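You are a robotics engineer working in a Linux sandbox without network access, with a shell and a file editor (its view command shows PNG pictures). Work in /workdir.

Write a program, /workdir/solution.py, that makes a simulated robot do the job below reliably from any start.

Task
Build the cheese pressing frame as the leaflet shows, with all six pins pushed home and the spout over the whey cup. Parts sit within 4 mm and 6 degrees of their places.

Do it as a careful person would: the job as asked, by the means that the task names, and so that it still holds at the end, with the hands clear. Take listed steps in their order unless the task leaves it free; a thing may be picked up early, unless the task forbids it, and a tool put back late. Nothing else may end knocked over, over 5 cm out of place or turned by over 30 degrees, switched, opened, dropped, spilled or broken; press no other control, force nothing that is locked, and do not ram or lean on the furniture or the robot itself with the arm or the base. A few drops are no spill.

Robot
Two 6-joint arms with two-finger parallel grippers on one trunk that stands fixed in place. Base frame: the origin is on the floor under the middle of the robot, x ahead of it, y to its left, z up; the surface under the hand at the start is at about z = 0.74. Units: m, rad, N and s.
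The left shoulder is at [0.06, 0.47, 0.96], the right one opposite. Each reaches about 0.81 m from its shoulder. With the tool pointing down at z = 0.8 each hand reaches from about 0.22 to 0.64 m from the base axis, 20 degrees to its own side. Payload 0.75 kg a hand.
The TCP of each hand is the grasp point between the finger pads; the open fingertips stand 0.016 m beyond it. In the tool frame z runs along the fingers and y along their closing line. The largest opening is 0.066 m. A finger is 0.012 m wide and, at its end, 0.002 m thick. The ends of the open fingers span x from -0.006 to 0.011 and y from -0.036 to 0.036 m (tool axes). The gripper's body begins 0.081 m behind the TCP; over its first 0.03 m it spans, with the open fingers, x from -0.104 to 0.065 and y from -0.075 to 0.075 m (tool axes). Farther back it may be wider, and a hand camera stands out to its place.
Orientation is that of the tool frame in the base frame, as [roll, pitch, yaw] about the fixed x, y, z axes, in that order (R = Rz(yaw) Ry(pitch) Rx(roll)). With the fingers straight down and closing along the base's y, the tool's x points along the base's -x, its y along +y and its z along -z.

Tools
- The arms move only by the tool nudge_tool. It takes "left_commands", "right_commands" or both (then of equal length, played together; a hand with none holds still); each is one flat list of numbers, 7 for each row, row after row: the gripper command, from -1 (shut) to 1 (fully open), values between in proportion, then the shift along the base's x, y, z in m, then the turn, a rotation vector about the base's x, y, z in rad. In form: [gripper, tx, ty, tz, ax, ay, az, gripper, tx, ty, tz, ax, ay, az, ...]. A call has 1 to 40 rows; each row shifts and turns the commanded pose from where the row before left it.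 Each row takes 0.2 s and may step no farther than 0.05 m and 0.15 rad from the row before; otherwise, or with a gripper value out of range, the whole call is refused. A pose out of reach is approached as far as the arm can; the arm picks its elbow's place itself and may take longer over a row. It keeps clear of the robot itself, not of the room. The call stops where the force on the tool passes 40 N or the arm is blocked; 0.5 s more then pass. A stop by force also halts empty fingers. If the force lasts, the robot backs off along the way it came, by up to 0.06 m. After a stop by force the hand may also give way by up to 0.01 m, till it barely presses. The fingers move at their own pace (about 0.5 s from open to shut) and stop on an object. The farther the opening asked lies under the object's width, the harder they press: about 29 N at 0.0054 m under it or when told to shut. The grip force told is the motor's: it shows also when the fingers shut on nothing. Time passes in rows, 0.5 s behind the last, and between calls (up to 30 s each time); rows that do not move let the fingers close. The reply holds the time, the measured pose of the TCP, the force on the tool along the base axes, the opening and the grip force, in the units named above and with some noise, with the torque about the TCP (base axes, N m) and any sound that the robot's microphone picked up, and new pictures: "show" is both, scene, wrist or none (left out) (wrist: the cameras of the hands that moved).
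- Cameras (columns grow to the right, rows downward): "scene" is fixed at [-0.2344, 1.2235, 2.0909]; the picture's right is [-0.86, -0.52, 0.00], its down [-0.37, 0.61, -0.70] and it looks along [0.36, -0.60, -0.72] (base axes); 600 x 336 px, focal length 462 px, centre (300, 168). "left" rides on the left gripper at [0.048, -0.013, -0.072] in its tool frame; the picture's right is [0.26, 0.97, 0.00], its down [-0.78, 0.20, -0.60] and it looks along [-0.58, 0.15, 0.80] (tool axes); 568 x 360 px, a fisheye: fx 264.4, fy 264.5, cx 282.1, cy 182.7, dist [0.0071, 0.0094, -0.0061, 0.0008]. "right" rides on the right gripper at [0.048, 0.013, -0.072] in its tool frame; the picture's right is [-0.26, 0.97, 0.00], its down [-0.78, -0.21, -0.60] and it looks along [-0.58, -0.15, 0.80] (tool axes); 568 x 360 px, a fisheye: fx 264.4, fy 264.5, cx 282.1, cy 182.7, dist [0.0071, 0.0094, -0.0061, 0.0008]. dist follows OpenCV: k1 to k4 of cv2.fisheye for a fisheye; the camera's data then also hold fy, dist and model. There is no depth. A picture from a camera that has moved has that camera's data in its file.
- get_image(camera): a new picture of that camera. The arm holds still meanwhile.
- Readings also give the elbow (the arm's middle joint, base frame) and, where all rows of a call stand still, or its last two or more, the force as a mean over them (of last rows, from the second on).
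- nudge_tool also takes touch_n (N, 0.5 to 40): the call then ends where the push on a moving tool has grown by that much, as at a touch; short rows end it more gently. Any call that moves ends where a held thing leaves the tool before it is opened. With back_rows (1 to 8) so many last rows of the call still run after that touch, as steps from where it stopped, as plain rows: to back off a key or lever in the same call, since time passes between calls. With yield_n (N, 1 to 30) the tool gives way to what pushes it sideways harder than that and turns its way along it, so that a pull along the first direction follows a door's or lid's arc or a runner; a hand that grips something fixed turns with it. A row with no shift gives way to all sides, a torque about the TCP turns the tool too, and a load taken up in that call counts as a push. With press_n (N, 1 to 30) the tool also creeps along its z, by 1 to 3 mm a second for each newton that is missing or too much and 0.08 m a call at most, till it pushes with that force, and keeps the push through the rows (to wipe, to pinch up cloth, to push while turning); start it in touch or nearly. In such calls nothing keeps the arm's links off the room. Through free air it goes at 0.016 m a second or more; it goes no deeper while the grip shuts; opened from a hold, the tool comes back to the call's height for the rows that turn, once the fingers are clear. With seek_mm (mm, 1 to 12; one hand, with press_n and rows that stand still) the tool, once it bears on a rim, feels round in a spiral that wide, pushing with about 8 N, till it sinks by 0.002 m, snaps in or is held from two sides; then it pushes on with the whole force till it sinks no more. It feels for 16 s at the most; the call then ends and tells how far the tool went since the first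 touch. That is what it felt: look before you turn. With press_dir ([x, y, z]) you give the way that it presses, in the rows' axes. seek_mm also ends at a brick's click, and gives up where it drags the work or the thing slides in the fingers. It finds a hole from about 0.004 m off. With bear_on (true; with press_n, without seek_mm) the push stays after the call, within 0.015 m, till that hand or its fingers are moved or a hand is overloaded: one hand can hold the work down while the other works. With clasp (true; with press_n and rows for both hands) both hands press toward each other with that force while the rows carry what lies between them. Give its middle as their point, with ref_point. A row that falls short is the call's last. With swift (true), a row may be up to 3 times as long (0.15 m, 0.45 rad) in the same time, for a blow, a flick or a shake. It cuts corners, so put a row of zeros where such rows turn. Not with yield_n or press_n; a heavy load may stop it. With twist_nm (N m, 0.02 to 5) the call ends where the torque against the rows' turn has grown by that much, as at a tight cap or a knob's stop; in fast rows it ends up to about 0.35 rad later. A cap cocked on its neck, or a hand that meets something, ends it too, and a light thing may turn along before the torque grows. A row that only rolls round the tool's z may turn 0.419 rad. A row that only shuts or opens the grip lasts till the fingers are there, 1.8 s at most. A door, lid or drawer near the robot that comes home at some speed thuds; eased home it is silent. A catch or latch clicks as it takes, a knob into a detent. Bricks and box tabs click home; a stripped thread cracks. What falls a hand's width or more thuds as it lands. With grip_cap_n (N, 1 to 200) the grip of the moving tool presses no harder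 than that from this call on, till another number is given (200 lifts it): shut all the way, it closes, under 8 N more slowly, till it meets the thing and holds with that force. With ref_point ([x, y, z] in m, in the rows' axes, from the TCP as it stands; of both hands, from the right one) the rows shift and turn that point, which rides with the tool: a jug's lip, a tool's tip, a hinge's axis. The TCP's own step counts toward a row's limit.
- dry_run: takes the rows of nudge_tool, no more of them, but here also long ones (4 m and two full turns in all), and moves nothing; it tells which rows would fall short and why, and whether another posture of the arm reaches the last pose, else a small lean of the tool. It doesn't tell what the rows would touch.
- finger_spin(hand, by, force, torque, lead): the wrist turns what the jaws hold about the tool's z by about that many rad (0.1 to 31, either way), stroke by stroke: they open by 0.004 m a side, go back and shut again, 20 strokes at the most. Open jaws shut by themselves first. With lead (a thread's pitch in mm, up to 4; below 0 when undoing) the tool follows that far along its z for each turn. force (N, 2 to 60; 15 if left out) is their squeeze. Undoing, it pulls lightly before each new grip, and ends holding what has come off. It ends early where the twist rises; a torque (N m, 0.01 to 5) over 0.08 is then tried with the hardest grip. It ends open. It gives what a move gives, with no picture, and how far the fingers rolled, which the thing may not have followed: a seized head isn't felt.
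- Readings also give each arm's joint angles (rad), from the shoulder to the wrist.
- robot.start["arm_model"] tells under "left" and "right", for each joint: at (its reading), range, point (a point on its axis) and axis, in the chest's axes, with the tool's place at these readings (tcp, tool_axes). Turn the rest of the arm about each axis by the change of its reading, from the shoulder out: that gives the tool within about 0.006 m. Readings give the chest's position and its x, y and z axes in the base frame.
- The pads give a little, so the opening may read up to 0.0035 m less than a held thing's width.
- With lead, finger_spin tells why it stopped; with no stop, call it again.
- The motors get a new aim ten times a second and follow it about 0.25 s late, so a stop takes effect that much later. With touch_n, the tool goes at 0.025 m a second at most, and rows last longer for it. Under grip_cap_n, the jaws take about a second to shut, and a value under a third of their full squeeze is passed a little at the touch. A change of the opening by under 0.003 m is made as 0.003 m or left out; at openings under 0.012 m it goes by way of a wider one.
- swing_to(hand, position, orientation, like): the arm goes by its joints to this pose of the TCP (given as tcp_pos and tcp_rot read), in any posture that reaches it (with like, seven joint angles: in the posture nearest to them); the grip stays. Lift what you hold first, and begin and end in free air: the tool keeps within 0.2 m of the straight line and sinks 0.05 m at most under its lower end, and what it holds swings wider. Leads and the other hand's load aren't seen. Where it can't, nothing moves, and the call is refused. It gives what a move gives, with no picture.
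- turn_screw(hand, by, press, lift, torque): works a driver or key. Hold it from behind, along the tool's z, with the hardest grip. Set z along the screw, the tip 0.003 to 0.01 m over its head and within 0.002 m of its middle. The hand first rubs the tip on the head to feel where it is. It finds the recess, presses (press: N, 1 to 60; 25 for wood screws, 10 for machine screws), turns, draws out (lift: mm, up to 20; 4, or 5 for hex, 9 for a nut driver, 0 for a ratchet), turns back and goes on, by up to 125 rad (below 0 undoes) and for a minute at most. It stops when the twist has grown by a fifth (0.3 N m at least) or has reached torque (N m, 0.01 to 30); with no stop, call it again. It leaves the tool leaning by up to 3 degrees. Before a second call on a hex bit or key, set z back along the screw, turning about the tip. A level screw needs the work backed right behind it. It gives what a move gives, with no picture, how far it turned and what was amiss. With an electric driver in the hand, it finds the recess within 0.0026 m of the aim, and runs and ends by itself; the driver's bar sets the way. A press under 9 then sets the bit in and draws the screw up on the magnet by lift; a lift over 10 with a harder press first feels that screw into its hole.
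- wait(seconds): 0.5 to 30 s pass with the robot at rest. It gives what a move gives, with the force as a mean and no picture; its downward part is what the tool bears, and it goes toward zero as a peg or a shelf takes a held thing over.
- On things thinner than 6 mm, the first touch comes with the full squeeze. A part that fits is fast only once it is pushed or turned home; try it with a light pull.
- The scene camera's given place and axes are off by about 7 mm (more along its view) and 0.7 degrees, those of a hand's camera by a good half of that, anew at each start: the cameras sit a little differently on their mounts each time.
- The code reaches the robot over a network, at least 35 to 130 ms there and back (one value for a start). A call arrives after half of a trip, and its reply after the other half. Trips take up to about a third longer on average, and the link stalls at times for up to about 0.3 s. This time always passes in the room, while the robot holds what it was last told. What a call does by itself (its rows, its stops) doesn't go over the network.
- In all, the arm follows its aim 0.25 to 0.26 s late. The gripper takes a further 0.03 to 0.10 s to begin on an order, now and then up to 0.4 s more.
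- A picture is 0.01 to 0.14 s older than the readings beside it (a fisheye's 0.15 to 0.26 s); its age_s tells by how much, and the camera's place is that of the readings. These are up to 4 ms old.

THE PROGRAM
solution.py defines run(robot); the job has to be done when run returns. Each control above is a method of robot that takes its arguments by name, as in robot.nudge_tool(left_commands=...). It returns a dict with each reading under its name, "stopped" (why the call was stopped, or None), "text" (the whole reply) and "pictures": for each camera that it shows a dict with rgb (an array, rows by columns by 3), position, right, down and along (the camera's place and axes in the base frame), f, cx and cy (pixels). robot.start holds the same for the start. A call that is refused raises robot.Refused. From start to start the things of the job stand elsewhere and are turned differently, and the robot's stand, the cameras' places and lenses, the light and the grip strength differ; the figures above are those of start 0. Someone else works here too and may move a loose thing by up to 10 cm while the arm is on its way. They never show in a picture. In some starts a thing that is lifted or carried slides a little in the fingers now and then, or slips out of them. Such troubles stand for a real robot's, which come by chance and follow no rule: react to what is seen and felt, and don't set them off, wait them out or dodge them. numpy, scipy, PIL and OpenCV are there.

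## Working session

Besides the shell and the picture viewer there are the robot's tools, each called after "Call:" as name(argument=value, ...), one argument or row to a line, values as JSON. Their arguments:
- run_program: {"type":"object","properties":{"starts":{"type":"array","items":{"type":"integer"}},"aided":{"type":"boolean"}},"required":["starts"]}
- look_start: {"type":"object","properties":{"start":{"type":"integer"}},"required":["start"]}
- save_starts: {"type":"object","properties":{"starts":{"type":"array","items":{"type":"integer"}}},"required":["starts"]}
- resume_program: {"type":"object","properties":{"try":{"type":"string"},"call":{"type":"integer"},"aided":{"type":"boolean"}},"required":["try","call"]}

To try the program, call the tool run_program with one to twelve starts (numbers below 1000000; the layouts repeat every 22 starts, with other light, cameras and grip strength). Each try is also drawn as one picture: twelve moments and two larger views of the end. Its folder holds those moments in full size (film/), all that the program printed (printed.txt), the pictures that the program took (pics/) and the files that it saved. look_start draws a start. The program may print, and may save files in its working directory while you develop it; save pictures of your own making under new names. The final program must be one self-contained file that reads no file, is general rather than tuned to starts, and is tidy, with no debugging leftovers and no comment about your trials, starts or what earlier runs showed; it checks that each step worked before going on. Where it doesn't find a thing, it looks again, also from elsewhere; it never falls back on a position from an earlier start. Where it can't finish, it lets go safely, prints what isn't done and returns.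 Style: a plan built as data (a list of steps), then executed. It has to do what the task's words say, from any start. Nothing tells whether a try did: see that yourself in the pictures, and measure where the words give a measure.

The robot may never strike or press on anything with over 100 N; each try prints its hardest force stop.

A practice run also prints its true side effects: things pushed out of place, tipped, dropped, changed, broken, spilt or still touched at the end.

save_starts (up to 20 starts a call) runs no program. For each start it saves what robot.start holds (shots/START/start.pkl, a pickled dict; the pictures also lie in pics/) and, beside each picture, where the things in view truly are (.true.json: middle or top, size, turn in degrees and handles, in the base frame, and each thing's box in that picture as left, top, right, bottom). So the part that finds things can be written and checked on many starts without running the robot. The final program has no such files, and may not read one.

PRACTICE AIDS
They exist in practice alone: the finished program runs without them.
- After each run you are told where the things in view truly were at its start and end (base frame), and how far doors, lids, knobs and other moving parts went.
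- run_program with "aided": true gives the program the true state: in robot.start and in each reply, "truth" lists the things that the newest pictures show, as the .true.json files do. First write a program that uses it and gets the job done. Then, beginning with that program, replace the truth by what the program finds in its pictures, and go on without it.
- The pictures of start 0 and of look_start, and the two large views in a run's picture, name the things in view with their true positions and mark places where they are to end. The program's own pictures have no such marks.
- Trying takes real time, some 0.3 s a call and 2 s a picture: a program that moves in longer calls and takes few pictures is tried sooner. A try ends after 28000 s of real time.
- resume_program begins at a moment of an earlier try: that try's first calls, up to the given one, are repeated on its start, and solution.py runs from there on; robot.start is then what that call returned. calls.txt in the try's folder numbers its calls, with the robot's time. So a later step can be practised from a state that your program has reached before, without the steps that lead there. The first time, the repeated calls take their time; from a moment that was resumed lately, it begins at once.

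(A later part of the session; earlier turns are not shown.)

```bash
cd /workdir && wc -l src/*.py && cat /tmp/plan1.txt | tail -60; ps aux | grep python | head
```

```text
   130 src/a_geom.py
   156 src/b_shape.py
    40 src/c_hand.py
   234 src/d_view.py
   163 src/e_parts.py
    62 src/f_arm.py
   255 src/g_belief.py
   309 src/h_finder.py
   101 src/i_grips.py
   164 src/j_scene.py
   278 src/k_planner.py
   208 src/l_motion.py
    76 src/m_plan.py
   110 src/n_lookout.py
   268 src/o_fitter.py
   195 src/p_workshop.py
  2749 total
24 shL0.9 taL0.0 piR1.1 piR>2.1 piL0.4 cuL0.4 diR>5.7 diR>5.6 diR>5.7 peL>5.7 diL>3.9 the dish could not be fitted 104
40 shL0.2 taL1.2 piR0.4 piL0.8 piL>2.7 cuL0.4 diR>5.5 diR>3.4 diL1.0 moR>1.8 moL0.0 foL0.5 guL0.0 piL0.1 piL2.1 plL0.4 piR>5.8 piR>3.4 leL>3.1 leR1.2 (y-84,z0.7,x0.7) piL1.2 piR0.3 peL0.1 laR0.2 miR0.9 smR0.9 413
41 shL0.2 taL0.8 piR0.1 piL1.5 cuL0.4 diR>6.3 diL>5.3 diL0.5 moR>1.8 moL0.0 foL0.5 guL0.0 piR0.3 piL1.9 plL0.4 piR>3.2 leL>3.2 leR1.3 (y-113,z0.6,x0.8) piL0.2 piR2.6 peR0.1 laR0.2 miR0.9 smR0.9 194
22 shL0.2 taL1.1 piR1.1 piL1.0 cuL0.4 diR>3.3 diL0.9 moR>1.7 moL0.0 foL0.7 guL0.0 piR1.1 piL2.0 plL0.6 piR>2.0 leL>7.2 leL4.2 tip leR1.9 (y-114,z0.7,x0.7) piL0.2 piR2.4 peR0.3 laR0.4 miL1.1 smR1.1 162
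23 shL0.7 taL>2.9 taL0.0 piR0.3 piL0.1 cuL0.4 diR>3.1 diL1.1 moR>4.7 moL0.1 foL0.5 guL1.7 piR0.1 piR>1.7 piL0.1 plL0.4 piR>2.1 leL>6.2 leR1.9 (y-113,z0.6,x0.8) piL0.1 piR>2.4 piL0.0 peR0.1 laR0.2 miR1.0 smR1.0 108
25 shL0.2 taL>3.1 taL0.0 piR0.3 piL2.2 cuL0.4 diR>2.9 diL1.0 moR1.0 foL1.2 guL0.1 piR0.2 piR>2.1 piL0.1 plL0.4 piR>3.0 leL>6.6 leR1.7 (y-113,z0.5,x0.9) piL0.1 piR>3.1 piL0.1 peR0.1 laR0.1 miR0.9 smR0.9 117
26 shL0.2 taL0.2 piR0.1 piL0.2 cuL2.3 diR>2.8 diR1.1 moR0.1 foR0.5 leL>4.3 guL1.7 piR0.4 piR1.3 plL0.4 leR0.2 (y-34,z0.5,x0.9) piL0.9 piR1.5 peR0.1 laR0.0 miR0.9 smR0.8 110
agent     8065  0.0  0.0   4320  2692 ?        S    09:19   0:00 grep python
```

```bash
cd /workdir && cat src/a_geom.py src/b_shape.py src/c_hand.py src/e_parts.py src/f_arm.py
```

```text
"""Builds the cheese pressing frame with two arms, guided by the hand cameras.

The parts are known as shapes (edges and solids). Their edges are fitted to the pictures, which tells
where a part lies, where the hand truly is, and how a part sits in the fingers. The job is a list of
steps; for each one a planner picks an arm and a grip, and passes the part over the table to the other
arm where one grip cannot do both the picking and the fitting.
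"""
import collections
import contextlib
import functools
import itertools
from dataclasses import dataclass, field, replace

import cv2
import numpy as np
from scipy.sparse.csgraph import dijkstra
from scipy.spatial import ConvexHull, cKDTree

MM = 1e-3
DEG = np.pi / 180
EX, EY, EZ = np.eye(3)
SIDES = ("left", "right")
TABLE = 0.74


# ---------------------------------------------------------------- frames

def unit(v):
    v = np.asarray(v, float)
    return v / (np.linalg.norm(v, axis=-1, keepdims=True) + 1e-12)


def turn(vector):
    """Rotation matrix of a rotation vector."""
    return cv2.Rodrigues(np.asarray(vector, float).reshape(3, 1))[0]


def turn_of(matrix):
    """Rotation vector of a rotation matrix."""
    axis = np.array([matrix[2, 1] - matrix[1, 2], matrix[0, 2] - matrix[2, 0], matrix[1, 0] - matrix[0, 1]]) / 2
    sine, cosine = np.linalg.norm(axis), (np.trace(matrix) - 1) / 2
    if sine < 1e-7:
        return axis if cosine > 0 else cv2.Rodrigues(np.array(matrix))[0].ravel()
    return axis / sine * np.arctan2(sine, cosine)


def turns(axis, angles):
    """Rotation matrices about the x, y or z axis (0, 1, 2), for one angle or many."""
    i, j = (axis + 1) % 3, (axis + 2) % 3
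    out = np.zeros(np.shape(angles) + (3, 3))
    out[..., axis, axis] = 1
    out[..., i, i] = out[..., j, j] = np.cos(angles)
    out[..., j, i], out[..., i, j] = np.sin(angles), -np.sin(angles)
    return out


rx, ry, rz = (functools.partial(turns, axis) for axis in range(3))


def frame(position=(0, 0, 0), rotation=np.eye(3)):
    pose = np.eye(4)
    pose[:3, :3], pose[:3, 3] = rotation, position
    return pose


def inverse(pose):
    return frame(-pose[:3, :3].T @ pose[:3, 3], pose[:3, :3].T)


def carry(pose, points):
    return np.asarray(points) @ pose[:3, :3].T + pose[:3, 3]


def shifted(pose, by):
    return frame(pose[:3, 3] + by, pose[:3, :3])


def backed(tool, by):
    return shifted(tool, -by * tool[:3, 2])


def nudged(pose, step):
    """The pose shifted by step[:3] and turned by step[3:] about its own origin, in the outer axes."""
    return frame(pose[:3, 3] + step[:3], turn(step[3:]) @ pose[:3, :3])


def step_to(start, goal):
    """The step that nudged() needs to get from one pose to another."""
    return np.concatenate([goal[:3, 3] - start[:3, 3], turn_of(goal[:3, :3] @ start[:3, :3].T)])


def spread(shift, angle, axes=np.eye(3)):
    """Covariance of a step, from standard deviations along and about the given axes (columns)."""
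    cov = np.zeros((6, 6))
    cov[:3, :3] = axes @ np.diag(np.broadcast_to(shift, 3) ** 2) @ axes.T
    cov[3:, 3:] = axes @ np.diag(np.broadcast_to(angle, 3) ** 2) @ axes.T
    return cov


def leverage(origin, point):
    """Turns a step about the origin into the same motion told as a step about the point."""
    matrix = np.eye(6)
    matrix[:3, 3:] = np.cross(np.eye(3), point - origin).T
    return matrix


def both(rotation):
    """A rotation that acts on the shift and on the turn of a step."""
    return np.kron(np.eye(2), rotation)


def across(axis):
    """Two unit vectors at right angles to an axis and to each other."""
    first = unit(np.cross(axis, EX if abs(axis[0]) < 0.9 else EY))
    return first, np.cross(axis, first)


def other_side(side):
    return SIDES[1 - SIDES.index(side)]


def heading(vector):
    return np.arctan2(vector[1], vector[0])


def wrap(angle):
    return (angle + np.pi) % (2 * np.pi) - np.pi


DOWN = np.diag([-1.0, 1.0, -1.0])


# ---------------------------------------------------------------- shapes

class Shape:
    """The edges and solids of a rigid thing in its own frame. It is described in mm and kept in m."""

    def __init__(self, spacing=2.0):
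        self.spacing = spacing
        self.points, self.tangents, self.corners = np.zeros((0, 3)), np.zeros((0, 3)), np.zeros((0, 3))
        self.boxes, self.tubes, self.hulls, self.rounds = [], [], [], []

    def _add(self, points, tangents):
        self.points = np.vstack([self.points, points * MM])
        self.tangents = np.vstack([self.tangents, np.broadcast_to(tangents, points.shape)])

    def _stations(self, length):
        count = max(1, round(length / self.spacing))
        return ((np.arange(count) + 0.5) / count)[:, None]

    def line(self, a, b):
        a, b = np.array(a, float), np.array(b, float)
        self._add(a + (b - a) * self._stations(np.linalg.norm(b - a)), unit(b - a))

    def square(self, half_x, half_y, z, x=0.0, y=0.0):
        corners = [(x + i * half_x, y + j * half_y, z) for i, j in ((1, 1), (-1, 1), (-1, -1), (1, -1))]
        for k in range(4):
            self.line(corners[k - 1], corners[k])
        return corners

    def prism(self, low, high):
        """The edges of an upright prism or frustum between two squares, given as for square()."""
        for a, b in zip(self.square(*low), self.square(*high)):
            self.line(a, b)

    def circle(self, centre, axis, radius):
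        u, v = across(np.array(axis, float))
        angle = 2 * np.pi * self._stations(max(2 * np.pi * radius, 16 * self.spacing))
        self._add(centre + radius * (np.cos(angle) * u + np.sin(angle) * v), np.cos(angle) * v - np.sin(angle) * u)

    def solid(self, half_x, half_y, z0, z1, x=0.0, y=0.0):
        centre, half = np.array([x, y, (z0 + z1) / 2]) * MM, np.array([half_x, half_y, (z1 - z0) / 2]) * MM
        self.boxes.append((centre, half))
        self.corners = np.vstack([self.corners, centre + half * np.array(list(itertools.product((1, -1), repeat=3)))])

    def hull(self, corners):
        self.hulls.append(np.unique(ConvexHull(np.array(corners) * MM).equations.round(7), axis=0))
        self.corners = np.vstack([self.corners, np.array(corners) * MM])

    def box(self, half_x, half_y, z0, z1, x=0.0, y=0.0):
        self.solid(half_x, half_y, z0, z1, x, y)
        self.prism((half_x, half_y, z0, x, y), (half_x, half_y, z1, x, y))

    def outline(self, a, b, radius_a, radius_b):
        """A cylinder or cone, whose two outlines depend on where it is seen from."""
        a, b = np.array(a, float), np.array(b, float)
        along = self._stations(np.linalg.norm(b - a))
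        self.rounds.append(((a + (b - a) * along) * MM, unit(b - a), (radius_a + (radius_b - radius_a) * along) * MM))

    def tube(self, a, b, radius, bore=0.0, ends=(True, True), sides=True):
        a, b = np.array(a, float), np.array(b, float)
        axis = unit(b - a)
        self.tubes.append(((a + b) / 2 * MM, axis, np.linalg.norm(b - a) / 2 * MM, radius * MM, bore * MM))
        if sides:
            self.outline(a, b, radius, radius)
        for end, shown in zip((a, b), ends):
            for r in (radius, bore):
                if shown and r:
                    self.circle(end, axis, r)

    def disc(self, z0, z1, radius, bore=0.0, x=0.0, y=0.0, **options):
        self.tube((x, y, z0), (x, y, z1), radius, bore, **options)

    def edges(self, eye):
        """Points and tangents of all edges and outlines as seen from an eye, hidden ones included."""
        points, tangents = [self.points], [self.tangents]
        for centres, axis, radii in self.rounds:
            offset = eye - centres
            offset -= (offset @ axis)[:, None] * axis
            ratio = np.clip(radii / (np.linalg.norm(offset, axis=1, keepdims=True) + 1e-9), 0, 1)
            towards = unit(offset)
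            for sign in (1, -1):
                points.append(centres + radii * (ratio * towards + sign * np.sqrt(1 - ratio ** 2) * np.cross(axis, towards)))
                tangents.append(np.broadcast_to(axis, centres.shape))
        return np.vstack(points), np.vstack(tangents)

    def skeleton(self):
        """Points on all edges and corners, and along the sides of the round parts."""
        outlines = [self.edges(eye)[0][len(self.points):] for eye in 5 * np.eye(3) + 0.1]
        return np.vstack([self.points, self.corners] + outlines)

    def ball(self):
        """Centre and radius of a ball round the whole shape."""
        centre = (self.skeleton.min(0) + self.skeleton.max(0)) / 2
        return centre, np.linalg.norm(self.skeleton - centre, axis=1).max() + 3 * MM

    def sections(self):
        """The middles of a few sections along the shape's length."""
        low, high = self.skeleton.min(0), self.skeleton.max(0)
        length = (high - low) * (np.arange(3) == np.argmax(high - low))
        count = int(np.clip(length.max() / 0.024, 2, 9))
        return (low + high) / 2 + ((np.arange(count) + 0.5) / count - 0.5)[:, None] * length

    def hides(self, eye, points, margin=-0.25 * MM):
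        """Which points this shape, grown by the margin, hides from the eye."""
        rays = points - eye
        rays = np.where(np.abs(rays) < 1e-9, 1e-9, rays)
        far = 1 - (0.3 * MM + 2 * max(margin, 0)) / np.linalg.norm(rays, axis=1)
        hidden = np.zeros(len(points), bool)
        for centre, half in self.boxes:
            a, b = (centre - half - margin - eye) / rays, (centre + half + margin - eye) / rays
            hidden |= np.maximum(np.minimum(a, b).max(1), 0) < np.minimum(np.maximum(a, b).min(1), far)
        for planes in self.hulls:
            rate = rays @ planes[:, :3].T + 1e-12
            at = (margin - planes[:, 3] - planes[:, :3] @ eye) / rate
            hidden |= np.where(rate < 0, at, 0).max(1).clip(0) < np.minimum(np.where(rate > 0, at, 1).min(1), far)
        for centre, axis, half, radius, bore in self.tubes:
            height, rise = (eye - centre) @ axis, rays @ axis + 1e-12
            offset, flat = eye - centre - height * axis, rays - rise[:, None] * axis
            length = (flat ** 2).sum(1) + 1e-18
            nearest = -(flat @ offset) / length
            miss = offset @ offset - nearest ** 2 * length
            a, b = (-half - margin - height) / rise, (half + margin - height) / rise
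            reach = np.sqrt(np.maximum((radius + margin) ** 2 - miss, 0) / length)
            enter = np.maximum(np.maximum(np.minimum(a, b), nearest - reach), 0)
            leave = np.minimum(np.minimum(np.maximum(a, b), nearest + reach), far)
            hit = enter < leave
            if bore:
                reach = np.sqrt(np.maximum((bore - margin) ** 2 - miss, 0) / length)
                hit &= (enter < nearest - reach) | (leave > nearest + reach)
            hidden |= hit
        return hidden

    def distance(self, points):
        """Signed distance from each point to the solids."""
        best = np.full(len(points), np.inf)
        for centre, half in self.boxes:
            out = np.abs(points - centre) - half
            best = np.minimum(best, np.linalg.norm(np.maximum(out, 0), axis=1) + np.minimum(out.max(1), 0))
        for planes in self.hulls:
            best = np.minimum(best, (points @ planes[:, :3].T + planes[:, 3]).max(1))
        for centre, axis, half, radius, bore in self.tubes:
            offset = points - centre
            height = offset @ axis
            r = np.sqrt(np.maximum((offset ** 2).sum(1) - height ** 2, 0))
            side, end = np.maximum(r - radius, bore - r) if bore else r - radius, np.abs(height) - half
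            best = np.minimum(best, np.hypot(np.maximum(side, 0), np.maximum(end, 0)) + np.minimum(np.maximum(side, end), 0))
        return best


def farthest(shape, start, end):
    """How far the sections of a shape move between two poses, at the most."""
    return np.linalg.norm(carry(end, shape.sections) - carry(start, shape.sections), axis=1).max()


# ---------------------------------------------------------------- the hand

@functools.lru_cache(maxsize=64)
def _finger_shape(half_gap):
    shape = Shape(1.5)
    for sign in (1, -1):
        def at(x, y, z):
            return x, sign * (half_gap + y), z

        shape.line(at(-1.6, 0, 16), at(-18.3, 4.55, -31))
        shape.line(at(-1.6, 0, 16), at(8.1, 0, 16))
        shape.line(at(8.1, 2.5, 16), at(17.8, 22.3, -31))
        tip = [at(x, y, 16) for x in (-1.6, 8.1) for y in (0, 2.5)]
        neck = [at(x, y, -42) for x in (-22.2, 20.3) for y in (5.6, 26.9)]
        back = [at(x, y, z) for x, z in ((-29, -50), (-29, -58), (-21, -81), (21, -81)) for y in (6, 28)]
        shape.hull(tip + neck)
        shape.hull(neck + back)
        shape.tube(at(16, 5.8, -52.5), at(16, 29, -52.5), 12.5, ends=(False, False), sides=False)
    return shape


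def finger_shape(gap):
    """Both fingers in the tool's frame."""
    return _finger_shape(round(gap / MM * 5) / 10)


def palm_shape():
    """The gripper's body, its camera and its bracket in the tool's frame."""
    shape = Shape()
    shape.solid(24, 75, -105, -78)
    shape.solid(14, 32, -95, -66, x=53)
    shape.solid(45, 30, -150, -95, x=20)
    shape.hull([(x, y, z) for x, z in ((-40, -95), (-113, -100), (-127, -120), (-110, -148), (-40, -148)) for y in (-27, 27)])
    shape.solid(35, 31, -232, -105, x=-5)
    return shape


PALM = palm_shape()


# ---------------------------------------------------------------- the parts, each in its frame as assembled

def holes(shape, half, z, radius=3.7, y=0.0):
    for sign in (1, -1):
        shape.circle((sign * half, y, z), EX, radius)


def fork(shape, half, z0, z1, hole):
    for sign in (1, -1):
        shape.box((half - 6.05) / 2, half, z0, z1, x=sign * (half + 6.05) / 2)
    holes(shape, half, hole)


def base_shape():
    shape = Shape(3)
    shape.box(64.5, 119.5, 0, 20)
    for y in (85, -85):
        shape.prism((16.5, 16.5, 20, 0, y), (16.5, 16.5, 56, 0, y))
        shape.square(13.3, 13.3, 56, y=y)
        holes(shape, 16.5, 42, y=y)
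        for sign in (1, -1):
            shape.solid(1.6, 16.5, 20, 56, sign * 14.9, y)
            shape.solid(16.5, 1.6, 20, 56, 0, y + sign * 14.9)
            shape.circle((sign * 50, y / 85 * 105, 21), EZ, 7.8)
            shape.disc(20, 25.5, 5, x=sign * 50, y=y / 85 * 105, ends=(False, False), sides=False)
    shape.disc(20, 26, 54.1, 51.3, sides=False)
    shape.box(31.5, 30, 0, 3, x=-95.8)
    shape.disc(3, 9, 24.3, 22.4, x=-96.7, sides=False)
    return shape


def post_shape(tall):
    shape = Shape()
    for x, y, _ in shape.square(12.3, 12.3, 0.2):
        shape.line((x, y, 0), (x * 1.05, y * 1.05, 12))
        shape.line((x * 1.05, y * 1.05, 12), (x * 1.05, y * 1.05, 114.8))
    shape.square(12.9, 12.9, 114.8)
    shape.solid(12.3, 12.3, 0, 12)
    shape.solid(12.9, 12.9, 12, 114.8)
    holes(shape, 12.9, 22)
    holes(shape, 10.6, 142.2)
    shape.box(10.6, 10.6, 114.8, 168.5 if tall else 151.6)
    if tall:
        fork(shape, 10.6, 168.5, 194.6, 180.6)
    else:
        shape.square(10.1, 10.1, 154.8)
        shape.solid(10.1, 10.1, 151, 154.8)
    return shape


def bar_shape():
    shape = Shape()
    shape.prism((18.9, 109.6, 0.2), (18.9, 109.6, 17.6))
    start = -109.6
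    for y, half in ((-85, 11.5), (0, 10.45), (85, 11.5)):
        shape.prism((half, half, 0.2, 0, y), (half, half, 17.6, 0, y))
        for sign in (1, -1):
            shape.solid((18.9 - half) / 2, half + 1, 0.2, 17.6, sign * (18.9 + half) / 2, y)
        shape.solid(18.9, (y - half - start) / 2, 0.2, 17.6, y=(y - half + start) / 2)
        start = y + half
    shape.solid(18.9, (109.6 - start) / 2, 0.2, 17.6, y=(109.6 + start) / 2)
    return shape


def plunger_shape():
    shape = Shape()
    shape.box(9.4, 9.4, 0.1, 93)
    fork(shape, 9.7, 93, 118.8, 104)
    return shape


def lever_shape():
    shape = Shape()
    shape.box(5.4, 117.4, 0, 20.6, y=-17.6)
    shape.disc(0, 20.6, 16, 5.4, y=-150.2)
    for y in (0, 85):
        holes(shape, 5.4, 10.8, y=y)
    return shape


def pin_shape():
    shape = Shape(1.5)
    shape.tube((-19.4, 0, 0), (0, 0, 0), 7.9)
    shape.tube((-21.9, 0, 0), (-19.4, 0, 0), 5.4, ends=(True, False), sides=False)
    shape.tube((0, 0, 0), (36.5, 0, 0), 3.05, ends=(False, False))
    shape.outline((36.5, 0, 0), (40, 0, 0), 3.05, 1.4)
    shape.tube((36.5, 0, 0), (40, 0, 0), 1.4, ends=(False, True), sides=False)
    return shape


def dish_shape():
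    shape = Shape(3)
    shape.disc(0, 19.4, 50, 46.4, ends=(False, True))
    shape.circle((0, 0, 0), EZ, 50)
    shape.disc(0, 4, 47, ends=(False, False), sides=False)
    shape.disc(4, 8.2, 41.2, 39.3, ends=(False, True), sides=False)
    for y in (7.7, -7.7):
        shape.line((-47, y, 28), (-86, y, 28))
        shape.line((-50, y, 20), (-86, y, 20))
        shape.line((-86, y, 20), (-86, y, 28))
        shape.solid(19.5, 0.8, 20, 28, -66.5, y * 0.9)
    shape.line((-86, -7.7, 21), (-86, 7.7, 21))
    shape.solid(19.5, 7.7, 20, 22, -66.5)
    return shape


def round_shape(spacing, *discs):
    """Stacked discs (bottom, top, radius, bore); a negative bore marks a filling, of which only the top shows."""
    shape = Shape(spacing)
    for z0, z1, radius, bore in discs:
        shape.disc(z0, z1, radius, max(bore, 0), ends=(bore >= 0, True), sides=bore >= 0)
    return shape


def rack_shape():
    shape = Shape(3)
    shape.box(34.9, 150.4, 0, 6)
    shape.disc(6, 29.5, 11, 6, y=-131.2, ends=(False, True))
    for y in 134.2 - 43.3 * np.arange(6):
        for x, half_y, top in ((22.2, 7, 27), (-7, 7, 27), (-26, 3, 16)):
            shape.solid(2.5, half_y, 6, top, x, y)
    return shape


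def leaflet_shape():
    shape = Shape(6)
    corners = [(0, 210, 3), (0, -210, 3), (148, -210, 260), (148, 210, 260)]
    for k in range(4):
        shape.line(corners[k - 1], corners[k])
    shape.hull([(x + 1, y, z) for x, y, z in corners] + [(185, 210, 0), (185, -210, 0)])
    return shape


def robot_shape():
    """What an arm keeps clear of, seen from its shoulder: its pillar, and the beam that carries both arms."""
    shape = Shape(50)
    shape.disc(-220, 40, 95)
    shape.box(102, 125, -300, -50)
    shape.box(128, 1000, -300, -117)
    return shape


def block_shape(half_x, half_y, top, x, y):
    shape = Shape(20)
    shape.box(half_x, half_y, 0, top, x=x, y=y)
    return shape


SHAPES = {
    "neighbour": block_shape(200, 150, 280, 200, -150), "steadying hand": block_shape(90, 140, 220, 0, -160),
    "robot": robot_shape(), "leaflet": leaflet_shape(), "base": base_shape(), "pin rest": rack_shape(),
    "tall post": post_shape(True), "short post": post_shape(False), "guide bar": bar_shape(),
    "plunger": plunger_shape(), "lever": lever_shape(), "pin": pin_shape(), "dish": dish_shape(),
    "cup": round_shape(2, (0, 31.2, 21.7, 18.3), (0, 3, 18.3, -1)),
    "mould": round_shape(3, (0, 59.9, 38.1, 34.3), (0, 41.9, 34.3, -1)),
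    "follower": round_shape(2, (0, 7.2, 33.4, 0), (7.2, 30, 15.7, 0)),
    "peg": round_shape(1.5, (0, 15.2, 5.1, 0), (15.2, 19, 14.8, 0), (19, 80.5, 5.2, 0)),
    "large weight": round_shape(2, (0, 16, 27, 6.2)), "middling weight": round_shape(2, (0, 16, 22, 6.2)),
    "small weight": round_shape(2, (0, 16, 17, 6.2)),
}
FIXED = ("base", "pin rest")


# ---------------------------------------------------------------- the arms

class Chain:
    """Kinematics of one arm."""

    LOW = np.array([-1.9, -1.2, 0.48, -2.9, 0.22, -2.93])
    HIGH = np.array([1.9, 1.19, 2.85, 2.9, 2.12, 2.93])
    EASE = np.array([0.3, 0.14, 0.45, 0.4, 0.45, 0.25])
    UPPER, FORE, HAND = np.array([0.0595, 0, 0.3]), 0.3, 0.1998
    CRANK = np.arctan2(UPPER[0], UPPER[2])

    def __init__(self, side, chest):
        self.sign = 1 if side == "right" else -1
        self.shoulder = np.array([0.06, -0.47 * self.sign, 0]) + chest

    def links(self, joints):
        """Tool poses, elbows and wrists for rows of joint angles."""
        q = np.atleast_2d(joints)
        upper = rz(self.sign * q[:, 0]) @ ry(q[:, 1])
        fore = upper @ ry(q[:, 2])
        elbow = self.shoulder + upper @ self.UPPER
        wrist = elbow + fore[:, :, 2] * self.FORE
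        poses = np.tile(np.eye(4), (len(q), 1, 1))
        poses[:, :3, :3] = fore @ rz(self.sign * q[:, 3]) @ ry(q[:, 4]) @ rz(self.sign * q[:, 5])
        poses[:, :3, 3] = wrist + poses[:, :3, 2] * self.HAND
        return poses, elbow, wrist

    def pose(self, joints):
        return self.links(joints)[0][0]

    def jacobian(self, joints):
        poses = self.links(joints + np.vstack([np.zeros(6), 1e-6 * np.eye(6)]))[0]
        return np.array([step_to(poses[0], pose) for pose in poses[1:]]).T / 1e-6

    def solve(self, poses):
        """Joint angles for tool poses, with the elbow up and the wrist bent forward. Out of reach, the arm is straight."""
        poses = np.reshape(poses, (-1, 4, 4))
        wrist = poses[:, :3, 3] - poses[:, :3, 2] * self.HAND - self.shoulder
        span, upper = np.linalg.norm(wrist, axis=1), np.linalg.norm(self.UPPER)
        bend = np.arccos(np.clip((span ** 2 - upper ** 2 - self.FORE ** 2) / (2 * upper * self.FORE), -1, 1))
        swing = np.arctan2(wrist[:, 1], wrist[:, 0])
        lean = (np.arctan2(np.hypot(wrist[:, 0], wrist[:, 1]), wrist[:, 2])
                - np.arctan2(self.FORE * np.sin(bend), upper + self.FORE * np.cos(bend)))
        m = (rz(swing) @ ry(lean + bend)).transpose(0, 2, 1) @ poses[:, :3, :3]
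        return np.column_stack([self.sign * swing, lean - self.CRANK, bend + self.CRANK,
                                self.sign * np.arctan2(m[:, 1, 2], m[:, 0, 2]), np.arccos(np.clip(m[:, 2, 2], -1, 1)),
                                self.sign * np.arctan2(m[:, 2, 1], -m[:, 2, 0])])

    def strain(self, joints, margin=0.0):
        """A cost that grows toward the joints' limits, a straight elbow and a straight wrist; infinite beyond them."""
        room = np.minimum(joints - self.LOW, self.HIGH - joints) + margin * self.EASE / self.EASE[1]
        return np.where((room > 0).all(-1), (np.clip(1 - room / self.EASE, 0, 1) ** 2).sum(-1), np.inf)

    def near(self, pose, joints):
        """The joint angles for a pose that is close to that of the given ones."""
        scale = np.array([1, 1, 1, 0.15, 0.15, 0.15])
        for _ in range(4):
            jacobian, miss = self.jacobian(joints) * scale[:, None], step_to(self.pose(joints), pose) * scale
            joints = joints + np.linalg.solve(jacobian.T @ jacobian + 1e-4 * np.eye(6), jacobian.T @ miss)
        return joints
```

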